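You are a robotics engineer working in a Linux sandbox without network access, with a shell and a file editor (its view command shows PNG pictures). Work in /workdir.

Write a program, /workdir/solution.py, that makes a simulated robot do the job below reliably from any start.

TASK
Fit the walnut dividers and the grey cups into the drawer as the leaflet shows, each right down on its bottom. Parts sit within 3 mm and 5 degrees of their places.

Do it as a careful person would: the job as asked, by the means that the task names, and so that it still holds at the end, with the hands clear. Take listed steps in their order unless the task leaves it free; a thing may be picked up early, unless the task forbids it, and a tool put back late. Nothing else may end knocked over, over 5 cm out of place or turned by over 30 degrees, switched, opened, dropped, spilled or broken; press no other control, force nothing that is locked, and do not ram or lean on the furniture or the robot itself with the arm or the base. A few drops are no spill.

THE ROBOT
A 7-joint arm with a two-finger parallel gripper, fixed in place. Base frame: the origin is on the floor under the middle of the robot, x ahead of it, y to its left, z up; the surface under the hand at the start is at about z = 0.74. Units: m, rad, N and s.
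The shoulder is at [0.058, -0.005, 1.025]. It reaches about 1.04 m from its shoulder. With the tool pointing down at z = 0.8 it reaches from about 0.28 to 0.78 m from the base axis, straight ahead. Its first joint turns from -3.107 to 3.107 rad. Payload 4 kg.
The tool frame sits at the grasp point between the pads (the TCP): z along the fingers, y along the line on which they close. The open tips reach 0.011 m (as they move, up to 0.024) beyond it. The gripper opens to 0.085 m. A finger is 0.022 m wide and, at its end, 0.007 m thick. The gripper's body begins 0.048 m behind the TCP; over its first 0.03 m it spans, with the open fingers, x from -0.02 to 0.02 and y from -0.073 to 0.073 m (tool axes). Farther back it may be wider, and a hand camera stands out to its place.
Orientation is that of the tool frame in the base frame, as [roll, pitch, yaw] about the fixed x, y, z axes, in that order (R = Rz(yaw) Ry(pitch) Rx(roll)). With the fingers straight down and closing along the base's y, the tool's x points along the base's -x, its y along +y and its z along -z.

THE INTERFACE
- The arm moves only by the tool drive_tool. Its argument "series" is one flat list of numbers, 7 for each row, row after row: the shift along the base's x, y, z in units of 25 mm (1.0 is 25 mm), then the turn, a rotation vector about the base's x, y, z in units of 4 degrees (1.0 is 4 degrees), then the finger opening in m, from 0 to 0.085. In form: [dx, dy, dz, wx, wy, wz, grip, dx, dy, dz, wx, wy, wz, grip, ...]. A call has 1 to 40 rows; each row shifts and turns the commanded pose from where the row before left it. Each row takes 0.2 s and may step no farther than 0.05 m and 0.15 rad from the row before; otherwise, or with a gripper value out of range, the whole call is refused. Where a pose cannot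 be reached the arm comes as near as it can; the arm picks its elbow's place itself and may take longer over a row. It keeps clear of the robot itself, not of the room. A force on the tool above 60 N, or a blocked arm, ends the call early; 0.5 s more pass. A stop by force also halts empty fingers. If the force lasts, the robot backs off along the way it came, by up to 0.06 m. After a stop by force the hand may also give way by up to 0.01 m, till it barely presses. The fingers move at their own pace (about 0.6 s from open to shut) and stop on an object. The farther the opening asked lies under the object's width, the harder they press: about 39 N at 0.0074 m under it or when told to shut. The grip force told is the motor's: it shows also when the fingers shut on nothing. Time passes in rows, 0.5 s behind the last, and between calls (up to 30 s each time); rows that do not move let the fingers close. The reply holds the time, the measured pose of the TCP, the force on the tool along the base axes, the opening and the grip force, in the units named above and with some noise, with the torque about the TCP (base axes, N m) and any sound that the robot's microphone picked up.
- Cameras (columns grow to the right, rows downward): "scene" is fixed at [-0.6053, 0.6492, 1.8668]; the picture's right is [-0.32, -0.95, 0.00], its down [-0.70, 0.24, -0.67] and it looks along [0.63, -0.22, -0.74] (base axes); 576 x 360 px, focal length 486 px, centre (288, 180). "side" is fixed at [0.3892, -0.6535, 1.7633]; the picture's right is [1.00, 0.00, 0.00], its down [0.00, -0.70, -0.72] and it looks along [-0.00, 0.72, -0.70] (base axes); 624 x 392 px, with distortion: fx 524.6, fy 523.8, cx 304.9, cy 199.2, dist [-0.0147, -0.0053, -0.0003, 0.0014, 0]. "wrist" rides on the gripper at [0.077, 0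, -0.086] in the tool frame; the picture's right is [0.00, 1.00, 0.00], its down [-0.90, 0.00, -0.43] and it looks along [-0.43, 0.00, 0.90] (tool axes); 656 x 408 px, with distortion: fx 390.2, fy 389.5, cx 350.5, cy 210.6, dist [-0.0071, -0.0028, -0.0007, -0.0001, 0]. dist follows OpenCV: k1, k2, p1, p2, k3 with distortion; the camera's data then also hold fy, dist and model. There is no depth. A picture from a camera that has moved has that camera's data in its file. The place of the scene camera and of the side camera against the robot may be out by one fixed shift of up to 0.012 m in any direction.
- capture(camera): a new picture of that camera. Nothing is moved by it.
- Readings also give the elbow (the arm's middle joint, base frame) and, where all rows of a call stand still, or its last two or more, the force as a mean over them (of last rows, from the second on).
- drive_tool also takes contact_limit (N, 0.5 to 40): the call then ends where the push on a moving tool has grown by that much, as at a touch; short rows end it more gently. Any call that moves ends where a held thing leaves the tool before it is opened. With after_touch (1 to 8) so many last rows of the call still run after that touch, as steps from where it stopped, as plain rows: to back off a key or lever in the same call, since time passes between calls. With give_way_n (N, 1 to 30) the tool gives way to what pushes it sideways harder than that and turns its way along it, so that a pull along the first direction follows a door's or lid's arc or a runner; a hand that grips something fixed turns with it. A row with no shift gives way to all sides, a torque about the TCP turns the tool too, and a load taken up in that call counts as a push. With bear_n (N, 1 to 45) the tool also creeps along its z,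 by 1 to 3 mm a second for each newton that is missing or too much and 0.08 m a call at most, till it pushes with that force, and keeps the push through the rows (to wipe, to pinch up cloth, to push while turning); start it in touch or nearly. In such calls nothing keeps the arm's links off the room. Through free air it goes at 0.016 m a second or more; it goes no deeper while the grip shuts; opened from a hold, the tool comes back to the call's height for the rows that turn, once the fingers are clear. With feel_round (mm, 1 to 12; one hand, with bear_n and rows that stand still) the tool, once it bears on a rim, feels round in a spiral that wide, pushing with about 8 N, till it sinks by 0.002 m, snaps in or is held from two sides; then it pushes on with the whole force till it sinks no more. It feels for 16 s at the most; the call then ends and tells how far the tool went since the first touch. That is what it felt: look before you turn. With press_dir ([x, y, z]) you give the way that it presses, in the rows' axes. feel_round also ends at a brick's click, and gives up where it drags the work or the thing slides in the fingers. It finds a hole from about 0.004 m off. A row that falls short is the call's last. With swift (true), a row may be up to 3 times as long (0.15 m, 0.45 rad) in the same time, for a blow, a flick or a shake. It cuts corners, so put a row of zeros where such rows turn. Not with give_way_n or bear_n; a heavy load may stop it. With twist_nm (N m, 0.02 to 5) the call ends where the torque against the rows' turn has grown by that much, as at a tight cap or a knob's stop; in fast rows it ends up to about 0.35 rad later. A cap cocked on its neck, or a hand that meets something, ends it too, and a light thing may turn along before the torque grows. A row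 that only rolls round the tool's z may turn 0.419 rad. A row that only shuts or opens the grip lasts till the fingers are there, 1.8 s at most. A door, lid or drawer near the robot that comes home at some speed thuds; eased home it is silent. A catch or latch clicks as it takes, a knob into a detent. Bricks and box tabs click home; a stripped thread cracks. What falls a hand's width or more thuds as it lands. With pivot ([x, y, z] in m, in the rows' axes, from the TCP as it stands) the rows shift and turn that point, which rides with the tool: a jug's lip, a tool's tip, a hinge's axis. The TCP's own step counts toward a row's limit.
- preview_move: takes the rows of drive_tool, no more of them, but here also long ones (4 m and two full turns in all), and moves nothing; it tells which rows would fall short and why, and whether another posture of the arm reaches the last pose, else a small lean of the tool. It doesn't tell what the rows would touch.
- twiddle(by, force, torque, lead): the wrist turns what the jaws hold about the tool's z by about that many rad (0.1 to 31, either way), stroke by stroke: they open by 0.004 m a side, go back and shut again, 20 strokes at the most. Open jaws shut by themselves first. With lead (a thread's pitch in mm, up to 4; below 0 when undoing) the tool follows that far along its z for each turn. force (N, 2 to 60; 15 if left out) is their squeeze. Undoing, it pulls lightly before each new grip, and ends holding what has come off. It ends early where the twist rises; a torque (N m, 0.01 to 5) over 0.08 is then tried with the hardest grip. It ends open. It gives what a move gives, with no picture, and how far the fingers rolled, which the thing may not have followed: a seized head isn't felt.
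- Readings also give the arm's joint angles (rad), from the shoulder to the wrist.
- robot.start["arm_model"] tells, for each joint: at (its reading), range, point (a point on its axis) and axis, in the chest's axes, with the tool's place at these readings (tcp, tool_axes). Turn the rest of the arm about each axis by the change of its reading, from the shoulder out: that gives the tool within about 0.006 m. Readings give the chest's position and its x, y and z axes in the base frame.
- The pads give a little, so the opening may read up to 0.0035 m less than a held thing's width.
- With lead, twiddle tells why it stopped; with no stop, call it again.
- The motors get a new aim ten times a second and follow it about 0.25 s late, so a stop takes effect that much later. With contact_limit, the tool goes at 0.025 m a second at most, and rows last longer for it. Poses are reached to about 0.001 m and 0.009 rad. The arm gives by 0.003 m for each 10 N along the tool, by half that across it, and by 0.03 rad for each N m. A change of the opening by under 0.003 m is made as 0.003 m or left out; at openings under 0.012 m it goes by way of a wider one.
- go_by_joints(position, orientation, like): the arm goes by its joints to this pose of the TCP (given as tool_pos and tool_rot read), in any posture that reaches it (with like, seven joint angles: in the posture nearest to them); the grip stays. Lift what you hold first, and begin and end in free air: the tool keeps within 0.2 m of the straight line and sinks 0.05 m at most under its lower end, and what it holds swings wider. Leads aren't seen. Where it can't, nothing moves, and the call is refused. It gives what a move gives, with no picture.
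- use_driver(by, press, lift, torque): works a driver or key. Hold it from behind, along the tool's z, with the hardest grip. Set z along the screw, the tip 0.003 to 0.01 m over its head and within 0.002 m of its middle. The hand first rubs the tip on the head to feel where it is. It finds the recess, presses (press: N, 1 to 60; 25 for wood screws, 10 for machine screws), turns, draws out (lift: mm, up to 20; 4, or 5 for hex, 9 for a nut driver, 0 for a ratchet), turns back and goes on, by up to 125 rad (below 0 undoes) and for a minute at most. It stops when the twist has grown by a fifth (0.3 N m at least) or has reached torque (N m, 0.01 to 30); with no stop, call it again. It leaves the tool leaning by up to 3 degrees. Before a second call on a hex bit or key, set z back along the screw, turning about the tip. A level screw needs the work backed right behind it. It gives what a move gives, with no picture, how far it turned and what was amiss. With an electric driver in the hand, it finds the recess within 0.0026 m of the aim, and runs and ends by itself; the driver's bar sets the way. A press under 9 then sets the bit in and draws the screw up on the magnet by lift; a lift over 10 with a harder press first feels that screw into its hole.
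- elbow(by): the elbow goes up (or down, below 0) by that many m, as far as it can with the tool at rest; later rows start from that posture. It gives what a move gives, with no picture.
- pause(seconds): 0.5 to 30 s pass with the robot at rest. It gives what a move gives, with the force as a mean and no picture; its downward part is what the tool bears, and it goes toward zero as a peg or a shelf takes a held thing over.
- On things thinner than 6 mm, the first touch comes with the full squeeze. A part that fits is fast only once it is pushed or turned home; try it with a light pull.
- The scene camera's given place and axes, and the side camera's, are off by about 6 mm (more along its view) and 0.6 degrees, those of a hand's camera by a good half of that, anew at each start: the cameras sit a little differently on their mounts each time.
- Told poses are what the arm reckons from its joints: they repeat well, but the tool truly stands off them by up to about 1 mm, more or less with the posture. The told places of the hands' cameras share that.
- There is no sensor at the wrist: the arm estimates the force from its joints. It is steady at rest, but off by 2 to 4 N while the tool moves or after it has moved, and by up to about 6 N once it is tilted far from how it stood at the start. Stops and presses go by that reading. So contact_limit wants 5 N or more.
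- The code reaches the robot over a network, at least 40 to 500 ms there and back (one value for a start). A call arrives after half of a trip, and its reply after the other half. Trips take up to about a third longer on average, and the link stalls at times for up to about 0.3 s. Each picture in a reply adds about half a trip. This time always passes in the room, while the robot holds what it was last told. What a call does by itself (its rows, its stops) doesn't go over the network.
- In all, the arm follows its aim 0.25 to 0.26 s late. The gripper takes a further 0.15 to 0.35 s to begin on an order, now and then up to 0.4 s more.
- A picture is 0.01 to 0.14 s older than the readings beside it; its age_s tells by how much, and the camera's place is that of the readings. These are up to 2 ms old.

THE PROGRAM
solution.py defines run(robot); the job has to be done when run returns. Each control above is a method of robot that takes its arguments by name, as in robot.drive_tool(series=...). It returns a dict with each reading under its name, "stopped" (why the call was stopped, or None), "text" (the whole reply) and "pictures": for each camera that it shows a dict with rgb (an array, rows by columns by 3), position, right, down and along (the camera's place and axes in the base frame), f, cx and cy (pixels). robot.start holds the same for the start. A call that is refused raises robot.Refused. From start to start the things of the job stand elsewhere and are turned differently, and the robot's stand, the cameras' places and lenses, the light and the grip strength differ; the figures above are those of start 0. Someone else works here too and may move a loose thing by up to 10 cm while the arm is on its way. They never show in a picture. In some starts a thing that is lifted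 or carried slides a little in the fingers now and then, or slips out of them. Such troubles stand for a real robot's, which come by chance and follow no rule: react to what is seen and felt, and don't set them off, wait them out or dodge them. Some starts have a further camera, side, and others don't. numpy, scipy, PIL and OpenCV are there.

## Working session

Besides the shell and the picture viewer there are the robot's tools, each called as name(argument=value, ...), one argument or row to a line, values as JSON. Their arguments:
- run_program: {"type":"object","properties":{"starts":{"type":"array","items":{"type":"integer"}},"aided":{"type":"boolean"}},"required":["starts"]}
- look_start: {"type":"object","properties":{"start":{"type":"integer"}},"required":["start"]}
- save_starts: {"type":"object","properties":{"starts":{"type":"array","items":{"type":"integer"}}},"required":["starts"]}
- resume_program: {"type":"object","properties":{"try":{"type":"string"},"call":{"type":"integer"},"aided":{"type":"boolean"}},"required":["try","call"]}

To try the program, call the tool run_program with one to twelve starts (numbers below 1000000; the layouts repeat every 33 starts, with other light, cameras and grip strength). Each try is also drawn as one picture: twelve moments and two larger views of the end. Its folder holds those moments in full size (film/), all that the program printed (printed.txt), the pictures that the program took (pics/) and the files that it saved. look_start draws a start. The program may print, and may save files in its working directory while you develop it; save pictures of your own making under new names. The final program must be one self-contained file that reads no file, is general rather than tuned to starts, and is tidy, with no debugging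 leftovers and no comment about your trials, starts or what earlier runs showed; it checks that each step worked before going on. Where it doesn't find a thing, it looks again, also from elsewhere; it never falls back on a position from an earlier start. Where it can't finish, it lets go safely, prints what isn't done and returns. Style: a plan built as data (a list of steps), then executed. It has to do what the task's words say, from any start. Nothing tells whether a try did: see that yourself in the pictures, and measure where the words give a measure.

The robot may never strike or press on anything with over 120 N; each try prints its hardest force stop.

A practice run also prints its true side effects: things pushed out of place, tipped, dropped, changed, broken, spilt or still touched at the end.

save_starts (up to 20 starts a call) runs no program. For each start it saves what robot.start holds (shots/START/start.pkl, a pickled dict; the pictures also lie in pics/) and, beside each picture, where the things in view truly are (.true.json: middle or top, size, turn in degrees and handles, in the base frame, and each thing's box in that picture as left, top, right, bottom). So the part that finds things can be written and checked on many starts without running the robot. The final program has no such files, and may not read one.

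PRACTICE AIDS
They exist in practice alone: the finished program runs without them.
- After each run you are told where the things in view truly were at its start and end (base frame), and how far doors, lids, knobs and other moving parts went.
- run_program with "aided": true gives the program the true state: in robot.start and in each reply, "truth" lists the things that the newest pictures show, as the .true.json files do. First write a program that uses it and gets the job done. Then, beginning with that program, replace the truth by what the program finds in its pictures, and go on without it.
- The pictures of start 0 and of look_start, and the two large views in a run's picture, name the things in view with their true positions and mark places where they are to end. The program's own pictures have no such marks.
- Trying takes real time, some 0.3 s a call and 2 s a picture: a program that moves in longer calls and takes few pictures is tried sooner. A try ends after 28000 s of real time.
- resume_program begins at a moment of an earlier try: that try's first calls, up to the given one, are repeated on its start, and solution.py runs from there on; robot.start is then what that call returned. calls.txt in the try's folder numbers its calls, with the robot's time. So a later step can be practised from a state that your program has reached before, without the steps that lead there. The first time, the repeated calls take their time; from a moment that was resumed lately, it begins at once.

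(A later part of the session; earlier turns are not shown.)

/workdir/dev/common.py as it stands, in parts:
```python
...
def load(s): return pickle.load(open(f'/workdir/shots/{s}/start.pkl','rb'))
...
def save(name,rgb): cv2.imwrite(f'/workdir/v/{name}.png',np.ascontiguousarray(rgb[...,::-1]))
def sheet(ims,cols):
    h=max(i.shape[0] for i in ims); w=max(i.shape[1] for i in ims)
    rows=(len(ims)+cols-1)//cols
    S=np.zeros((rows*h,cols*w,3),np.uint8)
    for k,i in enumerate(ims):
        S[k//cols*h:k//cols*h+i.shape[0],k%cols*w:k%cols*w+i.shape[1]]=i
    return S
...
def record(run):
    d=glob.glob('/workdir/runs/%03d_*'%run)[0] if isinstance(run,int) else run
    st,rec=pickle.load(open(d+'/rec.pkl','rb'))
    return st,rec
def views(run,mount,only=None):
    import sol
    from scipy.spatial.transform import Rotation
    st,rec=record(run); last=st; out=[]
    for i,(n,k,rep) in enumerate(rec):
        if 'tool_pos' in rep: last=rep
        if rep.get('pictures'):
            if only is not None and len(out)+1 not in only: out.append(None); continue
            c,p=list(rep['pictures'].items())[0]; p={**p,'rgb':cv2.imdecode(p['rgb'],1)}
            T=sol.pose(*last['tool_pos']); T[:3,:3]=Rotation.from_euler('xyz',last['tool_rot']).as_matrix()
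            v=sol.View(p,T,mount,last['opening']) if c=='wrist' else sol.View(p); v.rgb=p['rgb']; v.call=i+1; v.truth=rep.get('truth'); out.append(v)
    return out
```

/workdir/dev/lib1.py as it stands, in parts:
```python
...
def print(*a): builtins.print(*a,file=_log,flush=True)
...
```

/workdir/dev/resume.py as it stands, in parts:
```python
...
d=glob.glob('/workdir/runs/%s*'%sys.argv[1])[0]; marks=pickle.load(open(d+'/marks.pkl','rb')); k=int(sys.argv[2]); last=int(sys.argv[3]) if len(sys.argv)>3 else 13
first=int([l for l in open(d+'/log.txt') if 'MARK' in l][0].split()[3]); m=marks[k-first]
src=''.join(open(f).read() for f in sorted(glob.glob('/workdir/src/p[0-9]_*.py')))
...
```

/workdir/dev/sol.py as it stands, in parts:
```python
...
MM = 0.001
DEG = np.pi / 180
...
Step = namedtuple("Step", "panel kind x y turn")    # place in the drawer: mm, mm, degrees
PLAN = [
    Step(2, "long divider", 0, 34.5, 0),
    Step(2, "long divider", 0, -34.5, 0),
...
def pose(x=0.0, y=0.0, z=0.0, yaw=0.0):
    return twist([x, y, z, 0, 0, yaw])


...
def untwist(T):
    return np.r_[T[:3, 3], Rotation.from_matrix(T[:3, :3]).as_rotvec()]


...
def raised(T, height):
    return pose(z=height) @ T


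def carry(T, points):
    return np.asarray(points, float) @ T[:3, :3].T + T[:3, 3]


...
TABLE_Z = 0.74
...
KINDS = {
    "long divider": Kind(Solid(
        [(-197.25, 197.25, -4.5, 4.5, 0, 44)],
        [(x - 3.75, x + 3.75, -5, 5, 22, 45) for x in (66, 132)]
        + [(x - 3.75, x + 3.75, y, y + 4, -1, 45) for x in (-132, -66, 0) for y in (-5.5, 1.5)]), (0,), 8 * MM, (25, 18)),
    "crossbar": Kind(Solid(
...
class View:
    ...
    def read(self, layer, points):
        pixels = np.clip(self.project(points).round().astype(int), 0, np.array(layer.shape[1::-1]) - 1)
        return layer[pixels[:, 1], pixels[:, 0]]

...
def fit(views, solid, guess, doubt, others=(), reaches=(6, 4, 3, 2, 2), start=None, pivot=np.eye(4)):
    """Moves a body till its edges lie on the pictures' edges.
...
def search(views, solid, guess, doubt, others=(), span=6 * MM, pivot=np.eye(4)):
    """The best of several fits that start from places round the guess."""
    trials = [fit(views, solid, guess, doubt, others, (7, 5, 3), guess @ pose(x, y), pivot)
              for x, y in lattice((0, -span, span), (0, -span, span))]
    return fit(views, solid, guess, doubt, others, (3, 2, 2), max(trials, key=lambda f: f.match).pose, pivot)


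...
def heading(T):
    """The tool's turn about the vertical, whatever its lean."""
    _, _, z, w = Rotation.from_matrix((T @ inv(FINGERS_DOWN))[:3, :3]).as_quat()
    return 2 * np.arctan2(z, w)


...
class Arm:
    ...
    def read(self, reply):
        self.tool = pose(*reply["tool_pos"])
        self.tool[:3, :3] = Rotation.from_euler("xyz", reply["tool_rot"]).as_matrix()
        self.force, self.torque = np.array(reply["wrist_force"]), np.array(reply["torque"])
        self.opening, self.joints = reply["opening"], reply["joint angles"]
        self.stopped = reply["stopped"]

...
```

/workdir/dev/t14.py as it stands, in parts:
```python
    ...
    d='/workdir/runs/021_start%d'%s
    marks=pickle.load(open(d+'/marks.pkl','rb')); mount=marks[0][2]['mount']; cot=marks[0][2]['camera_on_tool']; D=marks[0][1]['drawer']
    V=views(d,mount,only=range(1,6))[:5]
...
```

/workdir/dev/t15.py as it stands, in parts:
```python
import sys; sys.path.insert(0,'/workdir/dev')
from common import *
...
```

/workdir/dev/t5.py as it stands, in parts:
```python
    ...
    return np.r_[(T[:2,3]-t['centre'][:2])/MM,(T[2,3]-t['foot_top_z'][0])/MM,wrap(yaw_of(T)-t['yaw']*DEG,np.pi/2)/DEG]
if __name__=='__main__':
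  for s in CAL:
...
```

View /workdir/v/show.png

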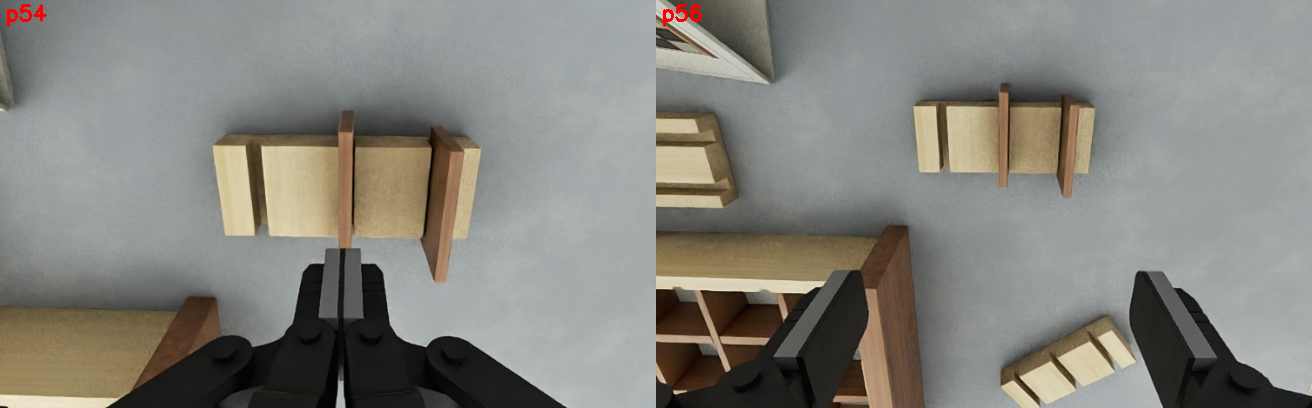

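```bash
cd /workdir/dev; cat > t16.py <<'E'
# first in-hand pictures of each carry: estimated slide against the truth
import sys,re; sys.path.insert(0,'/workdir/dev')
from common import *
import sol
from sol import *
from multiprocessing import Pool
sol.note=lambda *a:None
U=np.repeat([MM,DEG],3)
def cases(d):
    marks=pickle.load(open(d+'/marks.pkl','rb')); mount=marks[0][2]['mount']
    st,rec=record(d); V=views(d,mount); out=[]
    L=open(d+'/log.txt').read().split('\n')
    for i,l in enumerate(L):
        if 'Step(' in l and 'shut' in L[i+1] and 'hand' in L[i+2]:
            kind=re.search("kind='([^']*)'",l).group(1); p0=int(l.split()[1][1:]); c=int(L[i+1].split()[0][1:]); p1=int(L[i+2].split()[1][1:])
            r=rec[c-1][2]; T=pose(*r['tool_pos']); T[:3,:3]=Rotation.from_euler('xyz',r['tool_rot']).as_matrix()
            v0,v1=V[p0-1],V[p1-1]; K=KINDS[kind]; hz=K.solid.bounds[2,1]/2
            t0=min(v0.truth,key=lambda t:norm(np.array(t['centre'])-T[:3,3])+('block' in t['name'])); t1=min(v1.truth,key=lambda t:norm(np.array(t['centre'])-v1.tool[:3,3]))
            yaw=heading(T); 
            f=search([v0],K.solid,pose(*t0['centre'][:2],TABLE_Z+K.foot,(t0['yaw']*DEG if kind=='long divider' else yaw)),(5,5,.3,.1,.1,4),span=4*MM)
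            held=inv(T)@f.pose; held[1,3]=0
            true=carry(inv(v1.tool),t1['centre'])-carry(inv(T),t0['centre'])
            out.append((d[-7:],kind,v1,held,true/MM))
    return out
def work(d):
    return [(a,k,v,h,t) for a,k,v,h,t in cases(d)]
if __name__=='__main__':
    with Pool(6) as P: C=sum(P.map(work,sorted(glob.glob('/workdir/runs/024*'))),[])
    for c in C: c[2].rgb=None; c[2].truth=None; c[2].image=c[2].image.astype(np.float16)
    pickle.dump(C,open('/tmp/inhand.pkl','wb')); print(len(C))
E
nproc; free -g | head -2; python3 t16.py; cat > t17.py <<'E'
import sys; sys.path.insert(0,'/workdir/dev')
from common import *
import sol
from sol import *
from multiprocessing import Pool
U=np.repeat([MM,DEG],3)
C=pickle.load(open('/tmp/inhand.pkl','rb'))
def est(c):
    name,kind,v,held,true=c; v.image=v.image.astype(np.float32); so=KINDS[kind].solid
    guess=v.tool@held; pivot=inv(held)@pose(z=.02)
    fits=[fit([v],so,guess,(8,2,8,.1,.15,.4),(),(7,5,3,2,2),guess@pivot@pose(x*MM,0,z*MM)@inv(pivot),pivot) for x,z in [(0,0),(0,4),(0,8),(0,12),(0,16),(-4,0),(4,0),(-8,0),(8,0)]]
    f=max(fits,key=lambda f:f.match); 
    return untwist(inv(guess@pivot)@f.pose@pivot)/U,f.match,fits[0].match
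if __name__=='__main__':
  with Pool(6) as P: R=P.map(est,C)
  for kind in KINDS:
    E=np.array([[*r[0][[0,2]],r[1]] for c,r in zip(C,R) if c[1]==kind and norm(c[4][[0,2]])<2])
    print(kind,len(E),'unslid mean',E.mean(0),'std',E.std(0),'min',E.min(0),'max',E.max(0))
    for c,r in zip(C,R):
        if c[1]==kind and (norm(c[4][[0,2]])>=2 or abs(r[0][0])>1.2 or abs(r[0][2])>2.5): print('   ',c[0],'true',c[4][[0,2]].round(1),'est',r[0][[0,2]].round(1),round(r[1],2),round(r[2],2))
E
python3 t17.py
```

```text
2
               total        used        free      shared  buff/cache   available
Mem:               3           0           3           0           0           3
167
long divider 25 unslid mean [-0.6   1.93  0.86] std [0.36 1.44 0.06] min [-1.21 -0.03  0.68] max [0.11 5.53 0.94]
    _start1 true [0.3 0.4] est [-0.3  3.4] 0.91 0.91
    _start1 true [-0.6 -0.6] est [-0.7  2.7] 0.93 0.93
    start10 true [-0.1 -0.4] est [-0.7  5.5] 0.68 0.27
    start10 true [-0.2  2.1] est [-0.8  2.4] 0.91 0.91
    start10 true [-0.9  5. ] est [-0.2  4.9] 0.94 0.94
    start10 true [1.  5.5] est [-0.5  8.6] 0.97 0.96
    start13 true [-1.  11.2] est [-0.8 12.1] 0.9 0.9
    start14 true [-0.7 -0.1] est [-0.9  2.7] 0.84 0.83
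    start14 true [-0.1 -0.3] est [-1.2  0.8] 0.92 0.92
    _start2 true [-0.2 -0.4] est [-0.9  3.2] 0.88 0.88
    _start2 true [0.  0.4] est [-0.8  2.6] 0.8 0.8
    _start3 true [-0.1 -0.5] est [-0.4  3.4] 0.84 0.83
    _start3 true [-0.2  0.1] est [-0.8  2.9] 0.86 0.85
    _start6 true [-0.2 -0.6] est [-0.8  3.1] 0.92 0.91
    _start7 true [ 0.1 -0.1] est [-0.3  2.9] 0.87 0.83
    _start8 true [-0.2  0.1] est [-0.5  2.8] 0.78 0.77
    _start9 true [-0.2  0.3] est [-0.3  2.8] 0.88 0.83
    _start9 true [-0.6 -0.4] est [-1.1  3.3] 0.86 0.86
crossbar 25 unslid mean [0.09 1.58 0.96] std [0.84 1.02 0.04] min [-2.57  0.    0.81] max [3.08 5.15 1.  ]
    _start1 true [-0.2  6.3] est [0.  7.3] 0.99 0.99
    _start1 true [1. 0.] est [0.1 2.5] 1.0 1.0
    _start3 true [-0.2 -0.1] est [-2.6  5.2] 0.99 0.99
    _start7 true [ 0.4 -0.2] est [3.1 1.1] 1.0 1.0
    _start7 true [0.2 0. ] est [1.3 2.8] 0.97 0.97
short divider 73 unslid mean [-0.88  1.56  0.96] std [1.08 1.21 0.05] min [-4.08 -1.42  0.79] max [4.39 4.69 1.  ]
    _start1 true [0.7 5. ] est [-0.2  4.1] 1.0 1.0
    _start1 true [-0.   2.5] est [-0.8  4.4] 0.99 0.99
    _start1 true [ 0.6 -0.2] est [-1.5  2. ] 1.0 1.0
    _start1 true [0.3 0.3] est [-1.4  2.9] 0.99 0.99
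    _start1 true [ 0.3 -0.3] est [-1.9  2.7] 1.0 1.0
    _start1 true [0.3 0.3] est [-1.7  3.2] 0.97 0.97
    _start1 true [-0.9  0.2] est [-1.3  2.4] 0.98 0.98
    start10 true [-0.6  3.1] est [-0.6  4.2] 0.96 0.96
    start10 true [-0.8  4.9] est [-0.7  5.4] 0.9 0.55
    start10 true [-0.1  3.1] est [-0.8  5.5] 0.96 0.94
    start11 true [-0.   4.2] est [-0.4  4.7] 0.98 0.98
    start11 true [ 0.4 -0.2] est [2.  2.8] 0.91 0.77
    start11 true [-0.7  0.3] est [-1.1  2.5] 0.93 0.93
    start12 true [ 1.2 -0.4] est [-3.2  0.8] 0.97 0.97
    start14 true [ 0.2 -0.2] est [-1.9  3.2] 1.0 1.0
    start14 true [0.7 0.3] est [-4.1  2.9] 0.98 0.98
    start14 true [ 0.8 -0.6] est [ 4.4 -1.4] 0.87 0.5
    start14 true [ 0.8 -0.7] est [-1.7  2.5] 0.98 0.98
    start14 true [-0.3  0.2] est [-2.   3.7] 0.95 0.95
    start14 true [ 0.5 -0. ] est [-1.2  2.5] 1.0 1.0
    _start2 true [-0.1  0.1] est [-1.4  3.4] 0.86 0.86
    _start2 true [ 0.1 -0.5] est [-1.4  3.2] 0.98 0.98
    _start3 true [0.7 0. ] est [-3.   0.9] 0.99 0.96
    _start7 true [-0.7 -0.1] est [-1.4  2.7] 0.99 0.99
    _start7 true [ 0.1 14. ] est [-0.2 14.2] 1.0 0.55
    _start7 true [ 0.  -0.2] est [-0.8  2.5] 0.99 0.93
    _start7 true [-0.  -0.4] est [-2.   4.3] 0.79 0.79
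    _start8 true [-0.2  0. ] est [-4.   2.2] 0.95 0.71
    _start8 true [-0.2 -0.3] est [-2.   3.4] 0.94 0.94
    _start8 true [ 0.6 -0.2] est [-1.   2.9] 0.94 0.94
    _start8 true [0.8 0. ] est [-1.5  4.7] 0.87 0.85
cup 28 unslid mean [-0.87  0.51  0.57] std [0.77 0.39 0.05] min [-3.47 -0.27  0.5 ] max [-0.01  1.53  0.69]
    _start1 true [0.1 0.2] est [-2.6  0.3] 0.6 0.59
    _start1 true [0.5 4.5] est [-0.8  4.6] 0.65 0.54
    start10 true [0.2 5.2] est [-0.6  4.6] 0.57 0.5
    start11 true [-0.1  3.3] est [-0.2  2.6] 0.61 0.61
    start12 true [-1.3 -0. ] est [-3.5 -0.3] 0.67 0.39
    _start7 true [0.1 4.4] est [-0.5  4.8] 0.6 0.53
    _start9 true [-0.2 -0.3] est [-2.7  0.3] 0.5 0.49
```

```bash
cd /workdir/dev; cat > t18.py <<'E'
# pre-grasp pictures
import sys,re; sys.path.insert(0,'/workdir/dev')
from common import *
import sol
from sol import *
U=np.repeat([MM,DEG],3)
out=[]
for d in sorted(glob.glob('/workdir/runs/024*')):
    marks=pickle.load(open(d+'/marks.pkl','rb')); mount=marks[0][2]['mount']
    L=open(d+'/log.txt').read().split('\n'); idx=[(int(l.split()[1][1:]),re.search("kind='([^']*)'",l).group(1),int(L[i+1].split()[0][1:]),l) for i,l in enumerate(L) if 'Step(' in l and 'shut' in L[i+1]]
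    V=views(d,mount,only=[i[0] for i in idx]); st,rec=record(d)
    for p,kind,c,l in idx:
        v=V[p-1]; tp=np.array(rec[c-1][2]['tool_pos'])
        things=[(t['name'],t['centre'],t['yaw']) for t in v.truth]
        t=min([t for t in things if 'block' not in t[0]],key=lambda t:norm(np.array(t[1])-tp))
        out.append((d[-7:],p,kind,v.rgb,v.camera,v.tool,t,things,tp))
pickle.dump((out,{k:x for k,x in st['pictures']['wrist'].items() if k!='rgb'}),open('/tmp/pre.pkl','wb'))
ims=[]
for name,p,kind,rgb,cam,tool,t,things,tp in out:
    yaw=heading(tool); e=carry(pose(yaw=-yaw),(tp-t[1]))[:2]/MM
    if abs(e[0])>2.2 and abs(tool[2,2])>0.999:
        print(name,p,kind,e); im=rgb[:300,220:480].copy(); cv2.putText(im,name[-3:]+' p%d'%p,(5,290),0,0.5,(255,0,0),1); ims.append(im)
save('show',sheet(ims[:10],5))
E
python3 t18.py
```

```text
start11 51 short divider [-2.91  0.14]
_start8 46 short divider [4.06 6.59]
_start9 23 crossbar [-3.92  0.22]
_start9 32 crossbar [-3.64 -0.02]
```

View /workdir/v/show.png

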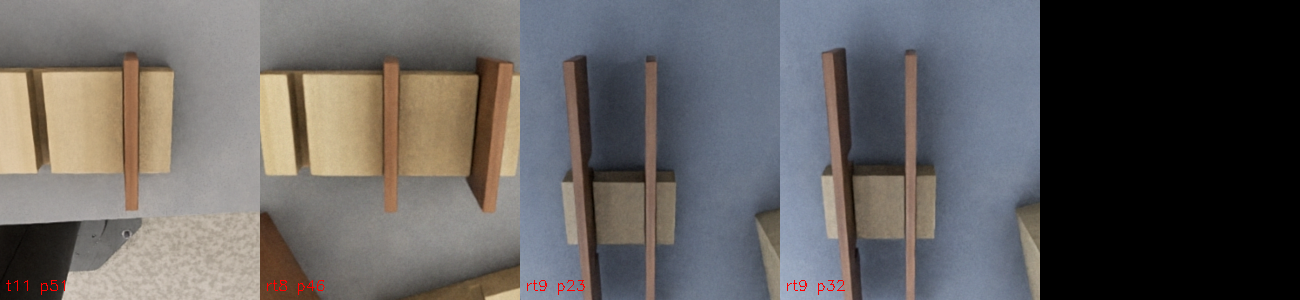

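```bash
cd /workdir/dev; cat > t17.py <<'E'
import sys; sys.path.insert(0,'/workdir/dev')
from common import *
import sol
from sol import *
U=np.repeat([MM,DEG],3)
C=pickle.load(open('/tmp/inhand.pkl','rb'))
def est(c):
    name,kind,v,held,true=c; v.image=v.image.astype(np.float32); so=KINDS[kind].solid
    guess=v.tool@held; pivot=inv(held)@pose(z=.02)
    fits=[fit([v],so,guess,(.3,2,8,.1,.3,.4),(),(7,5,3,2,2),raised(guess,-z*MM),pivot) for z in (0,4,8,12,16)]
    f=max(fits,key=lambda f:f.match); v.image=None
    return untwist(inv(guess@pivot)@f.pose@pivot)/U,f.match,fits[0].match
R=[est(c) for c in C]
for kind in KINDS:
    E=np.array([[*r[0][[0,2,4]],r[1]] for c,r in zip(C,R) if c[1]==kind and norm(c[4][[0,2]])<2])
    print(kind,len(E),'unslid median',np.median(E,0),'std',E.std(0),'min',E.min(0),'max',E.max(0))
    for c,r in zip(C,R):
        if c[1]==kind and (norm(c[4][[0,2]])>=2 or abs(r[0][2]-np.median(E[:,1]))>1.5): print('   ',c[0],'true',c[4][[0,2]].round(1),'est',r[0][[0,2,4]].round(1),round(r[1],2),round(r[2],2))
E
python3 t17.py
```

```text
long divider 25 unslid median [-0.45  1.14  0.16  0.87] std [0.25 1.34 0.36 0.07] min [-0.98 -0.01 -0.67  0.64] max [-0.03  4.24  0.6   0.98]
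    _start1 true [0.3 0.4] est [-0.3  3.2 -0. ] 0.89 0.89
    start10 true [-0.1 -0.4] est [-0.4  4.2  0.2] 0.64 0.26
    start10 true [-0.2  2.1] est [-0.8  2.4 -0. ] 0.94 0.94
    start10 true [-0.9  5. ] est [-0.2  4.9 -0.2] 0.94 0.94
    start10 true [1.  5.5] est [-0.5  6.2 -0.1] 0.96 0.96
    start13 true [-1.  11.2] est [-0.5 12.   0.5] 0.93 0.93
    _start2 true [-0.2 -0.4] est [-0.3  3.2  0.6] 0.8 0.76
    _start2 true [0.  0.4] est [-0.6  2.7  0.6] 0.8 0.8
    _start3 true [-0.1 -0.5] est [-0.3  3.4  0.2] 0.87 0.84
    _start3 true [-0.2  0.1] est [-0.6  2.9  0.4] 0.93 0.93
    _start7 true [ 0.1 -0.1] est [-0.2  2.9  0.2] 0.87 0.86
    _start9 true [-0.6 -0.4] est [-0.7  3.3  0.6] 0.87 0.87
crossbar 25 unslid median [0.   1.52 0.   0.96] std [0.01 0.97 0.03 0.04] min [-0.   -0.01 -0.08  0.82] max [0.02 4.86 0.04 1.  ]
    _start1 true [-0.2  6.3] est [ 0.   7.3 -0. ] 0.99 0.99
    start11 true [ 0.2 -0.2] est [ 0. -0.  0.] 0.98 0.98
    _start3 true [-0.2 -0.1] est [-0.   4.9 -0.1] 0.96 0.96
short divider 73 unslid median [-0.24  0.43 -0.2   0.97] std [0.17 3.02 0.19 0.11] min [-0.62 -1.43 -0.54  0.47] max [ 0.24 17.41  0.56  1.  ]
    _start1 true [0.7 5. ] est [-0.3  5.  -0.2] 1.0 0.98
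    _start1 true [-0.   2.5] est [-0.3  4.1 -0.4] 0.99 0.99
    start10 true [-0.6  3.1] est [-0.1  3.1 -0.2] 0.96 0.96
    start10 true [-0.8  4.9] est [-0.2  4.2 -0.2] 0.93 0.93
    start10 true [-0.1  3.1] est [-0.1  3.8 -0.4] 0.96 0.96
    start11 true [-0.   4.2] est [-0.2  4.2 -0.2] 0.98 0.98
    start11 true [ 0.4 -0.2] est [0.2 8.4 0. ] 0.81 0.75
    start12 true [ 1.2 -0.4] est [ 0.1 17.4 -0.2] 0.47 0.46
    start14 true [0.7 0.3] est [-0.1  3.6 -0. ] 0.48 0.47
    start14 true [ 0.8 -0.6] est [0.1 7.5 0. ] 0.68 0.58
    _start3 true [0.7 0. ] est [-0.6 -1.4  0.6] 0.73 0.73
    _start7 true [ 0.1 14. ] est [-0.2 14.1 -0.1] 1.0 0.7
    _start8 true [-0.2  0. ] est [ 0.  16.7  0. ] 0.49 0.41
cup 28 unslid median [-0.52  0.46 -0.39  0.58] std [0.23 0.38 0.24 0.06] min [-0.96 -0.43 -0.68  0.39] max [-0.02  1.24  0.45  0.69]
    _start1 true [0.5 4.5] est [-0.8  4.6 -0.5] 0.65 0.51
    start10 true [0.2 5.2] est [-0.8  5.  -0.5] 0.58 0.5
    start11 true [-0.1  3.3] est [-0.2  2.6 -0.1] 0.63 0.62
    _start7 true [0.1 4.4] est [-0.5  4.8 -0.5] 0.61 0.48
```

```bash
cd /workdir; ls; ls dev src; wc -l src/*.py; cat src/p1_model.py
```

```text
dev
pics
runs
shots
solution.py
src
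start0
v
dev:
build.py
cal.pkl
common.py
ed.py
geo1.pkl
geo1.py
geo2.py
leafchk.py
lg.sh
lib0.py
lib1.py
probe1.py
probe2.py
rec.py
resume.py
show.py
sm.sh
sol.py
t1.py
t10.py
t11.py
t12.py
t13.py
t14.py
t15.py
t16.py
t17.py
t18.py
t2.py
t3.py
t4.py
t5.py
t6.py
t7.py
t8.py
t9.py
vis0.py
x1.py

src:
p1_model.py
p2_vision.py
p3_arm.py
p4_job.py
  216 src/p1_model.py
  291 src/p2_vision.py
  152 src/p3_arm.py
  370 src/p4_job.py
 1029 total
"""Fits the walnut dividers and the grey cups into the drawer, as the leaflet shows.

Poses are 4 x 4 matrices in the base frame. The drawer's frame lies on the table under the middle
of its hollow, with x toward the walnut front. A part's frame lies in the middle of its bottom,
with x along its length and y across the two faces that the fingers take.
"""
import re
from collections import namedtuple
from copy import copy

import cv2
import numpy as np
from numpy.linalg import inv, norm
from scipy.ndimage import binary_closing, label, map_coordinates
from scipy.optimize import least_squares
from scipy.spatial import cKDTree
from scipy.spatial.transform import Rotation

MM = 0.001
DEG = np.pi / 180

# ---------------------------------------------------------------------------------- the plan

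Step = namedtuple("Step", "panel kind x y turn")    # place in the drawer: mm, mm, degrees

PLAN = [
    Step(2, "long divider", 0, 34.5, 0),
    Step(2, "long divider", 0, -34.5, 0),
    Step(3, "crossbar", 132, 0, 90),
    Step(3, "crossbar", 66, 0, 90),
    Step(4, "short divider", 0, 0, 90),
    Step(4, "short divider", -132, 0, 90),
    Step(4, "short divider", -66, -69, 90),
    Step(5, "short divider", 0, 69, 90),
    Step(5, "short divider", -66, 69, 90),
    Step(5, "short divider", -132, 69, 90),
    Step(6, "cup", 99, -69, 0),
    Step(6, "cup", 99, 69, 0),
    Step(6, "cup", 165, 0, 0),
]


# ------------------------------------------------------------------------------------- poses

def pose(x=0.0, y=0.0, z=0.0, yaw=0.0):
    return twist([x, y, z, 0, 0, yaw])


def twist(six):
    """The pose with this shift and this rotation vector."""
    T = np.eye(4)
    T[:3, :3] = Rotation.from_rotvec(six[3:]).as_matrix()
    T[:3, 3] = six[:3]
    return T


def untwist(T):
    return np.r_[T[:3, 3], Rotation.from_matrix(T[:3, :3]).as_rotvec()]


def pitched(angle):
    return twist([0, 0, 0, 0, angle, 0])


def raised(T, height):
    return pose(z=height) @ T


def carry(T, points):
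    return np.asarray(points, float) @ T[:3, :3].T + T[:3, 3]


def yaw_of(T):
    return np.arctan2(T[1, 0], T[0, 0])


def wrap(angle, period=2 * np.pi):
    return (angle + period / 2) % period - period / 2


def lattice(*axes):
    """All combinations of the given coordinates, one point a row."""
    return np.stack(np.meshgrid(*axes, indexing="ij"), -1).reshape(-1, len(axes))


# ------------------------------------------------------------------------------------ shapes

class Solid:
    """A body of boxes less cut-outs, each given as x0, x1, y0, y1, z0, z1 in mm."""

    def __init__(self, boxes, cuts=()):
        boxes, cuts = (np.array(b, float).reshape(-1, 3, 2) * MM for b in (boxes, cuts))
        self.bounds = np.c_[boxes[:, :, 0].min(0), boxes[:, :, 1].max(0)]
        planes = [np.unique(np.concatenate([boxes, cuts])[:, k].round(7)) for k in range(3)]
        middles = lattice(*[(p[1:] + p[:-1]) / 2 for p in planes])[:, None]
        within = [((middles > b[..., 0]) & (middles < b[..., 1])).all(2).any(1) for b in (boxes, cuts)]
        filled = (within[0] & ~within[1]).reshape([len(p) - 1 for p in planes])
        self.edges = np.array(list(self._edges(filled, planes)))
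        self.boxes = np.array(list(self._boxes(filled, planes)))

    @staticmethod
    def _edges(filled, planes):
        """Grid lines with one or three filled cells round them."""
        for k in range(3):
            i, j = [a for a in range(3) if a != k]
            cells = np.pad(filled, 1).astype(int).transpose(i, j, k)
            around = [cells[:-1, :-1], cells[1:, :-1], cells[:-1, 1:], cells[1:, 1:]]
            pattern = sum(c << n for n, c in enumerate(around)) * (sum(around) % 2)
            for a, b in np.argwhere(pattern.any(2)):
                changes = np.flatnonzero(np.diff(pattern[a, b]))
                for first, last in zip(changes, changes[1:]):
                    if pattern[a, b, first + 1]:
                        edge = np.zeros((2, 3))
                        edge[:, i], edge[:, j], edge[:, k] = planes[i][a], planes[j][b], planes[k][[first, last]]
                        yield edge

    @staticmethod
    def _boxes(filled, planes):
        """Large boxes that together cover the filled cells."""
        left = filled.copy()
        while left.any():
            low = np.argwhere(left)[0]
            high = low + 1
            for k in (2, 1, 0):
                step = np.eye(3, dtype=int)[k]
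                while high[k] < filled.shape[k] and filled[tuple(map(slice, low, high + step))].all():
                    high += step
            left[tuple(map(slice, low, high))] = False
            yield [planes[k][[low[k], high[k]]] for k in range(3)]

    def joined(self, other, T):
        """This body together with another that stands square to it."""
        both = copy(self)
        both.edges = np.r_[self.edges, carry(T, other.edges)]
        both.boxes = np.r_[self.boxes, np.sort(carry(T, other.boxes.transpose(0, 2, 1)).transpose(0, 2, 1))]
        return both

    def edge_points(self, counts):
        """So many points on each edge, with their edge's direction and number."""
        spans = self.edges[:, 1] - self.edges[:, 0]
        edge = np.repeat(np.arange(len(counts)), counts)
        share = (np.arange(len(edge)) - (np.cumsum(counts) - counts)[edge] + 1) / (counts[edge] + 1)
        return self.edges[edge, 0] + share[:, None] * spans[edge], spans[edge] / norm(spans[edge], axis=1)[:, None], edge

    def hides(self, eye, points):
        rays = points - eye
        rays[abs(rays) < 1e-9] = 1e-9
        ends = 1 - 0.2 * MM / norm(rays, axis=1)
        hidden = np.zeros(len(points), bool)
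        for box in self.boxes:
            low, high = (box[:, 0] - eye) / rays, (box[:, 1] - eye) / rays
            enter, leave = np.minimum(low, high).max(1), np.maximum(low, high).min(1)
            hidden |= (enter < leave) & (leave > 0) & (enter < ends)
        return hidden

    def distance(self, points):
        """From the nearest of the points to the body."""
        outside = np.maximum(self.boxes[:, :, 0] - points[:, None], points[:, None] - self.boxes[:, :, 1])
        return norm(np.maximum(outside, 0), axis=2).min()


TABLE_Z = 0.74
FLOOR, WALL, FRONT = 8.5 * MM, 68 * MM, 92 * MM       # heights on the drawer
PLATE = 44 * MM                                     # height of a divider
DRAWER = Solid(
    [(-206.7, 206.7, -110.8, 110.8, 0, 68), (206.7, 225.4, -123.1, 123.1, 0, 91.9)],
    [(-195.1, 195.1, -99.1, 99.1, 8.5, 69)]
    + [(x - 3.75, x + 3.75, -102, 102, 8.5, 69) for x in (-132, -66, 0, 66, 132)]
    + [(-198.1, 198.1, y - 5.25, y + 5.25, 8.5, 69) for y in (-34.5, 34.5)])

# turns: the turns about z, in degrees, that leave the part looking the same
# foot: its height over the table while it waits; bites: how deep the fingers may take it, in mm, best first
Kind = namedtuple("Kind", "solid turns foot bites")
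KINDS = {
    "long divider": Kind(Solid(
        [(-197.25, 197.25, -4.5, 4.5, 0, 44)],
        [(x - 3.75, x + 3.75, -5, 5, 22, 45) for x in (66, 132)]
        + [(x - 3.75, x + 3.75, y, y + 4, -1, 45) for x in (-132, -66, 0) for y in (-5.5, 1.5)]), (0,), 8 * MM, (25, 18)),
    "crossbar": Kind(Solid(
        [(-101.25, 101.25, -3, 3, 0, 44)],
        [(x - 5.25, x + 5.25, -4, 4, -1, 22) for x in (-34.5, 34.5)]), (0, 180), 8 * MM, (25, 18, 13, 9)),
    "short divider": Kind(Solid([(-32.25, 32.25, -3, 3, 0, 44)]), (0, 180), 8 * MM, (25, 18, 13, 9)),
    "cup": Kind(Solid([(-28.4, 28.4, -28.4, 28.4, 0, 58)], [(-26, 26, -26, 26, 3, 59)]), (0, 90, 180, 270), 0, (11,)),
}
Part = namedtuple("Part", "kind pose")

SHOULDER = np.array([0.06, 0.0, 1.025])
WRIST_TO_TCP = 0.3095
FINGERS_DOWN = twist([0, 0, 0, np.pi, 0, 0])         # the camera is on the side of +x
WIDE_OPEN = 0.085


def tip_reach(opening):
    """How far the finger tips stand out beyond the TCP."""
    return np.interp(opening, [0, 0.02, 0.04, 0.057, 0.07, 0.085], [24, 23.5, 22, 19, 16, 11]) * MM


def finger_boxes(opening):
    """Boxes round the pad, the link and the knuckle of each finger, in the tool frame."""
    y, z = opening / 2 / MM, tip_reach(opening) / MM
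    one = np.array([(-11, 11, y, y + 7, z - 38, z), (-9, 9, y, y + 13, z - 50, z - 8),
                    (-14, 14, y, y + 22, z - 62, z - 44), (-14, 14, y + 15, y + 38, z - 80, z - 47)])
    other = one[:, [0, 1, 3, 2, 4, 5]] * (1, 1, -1, -1, 1, 1)
    return np.r_[one, other].reshape(-1, 3, 2) * MM


def hand_points(opening):
    """Points all over the outside of the fingers, the gripper's body and the camera, in the tool frame."""
    y, z = opening / 2 / MM, tip_reach(opening) / MM
    side = np.array([(11, y, z), (11, y + 7, z), (11, y + 8, z - 20), (13, y + 14, z - 37), (14, y + 29, z - 45),
                     (14, 58 + 0.35 * y, z - 82), (38, 62 + 0.25 * y, -100), (45, 45, -170)])
    side = np.concatenate([np.linspace(a, b, 6, endpoint=False) for a, b in zip(side, side[1:])])
    fingers = (side * lattice((-1, 0, 1), (-1, 1), (1,))[:, None]).reshape(-1, 3)
    palm = lattice((-20, 20), (-y - 10, 0, y + 10), (z - 42, z - 60))
    camera = lattice((45, 70, 100), (-35, 0, 35), (-72, -130))
    return np.r_[fingers, palm, camera] * MM
```

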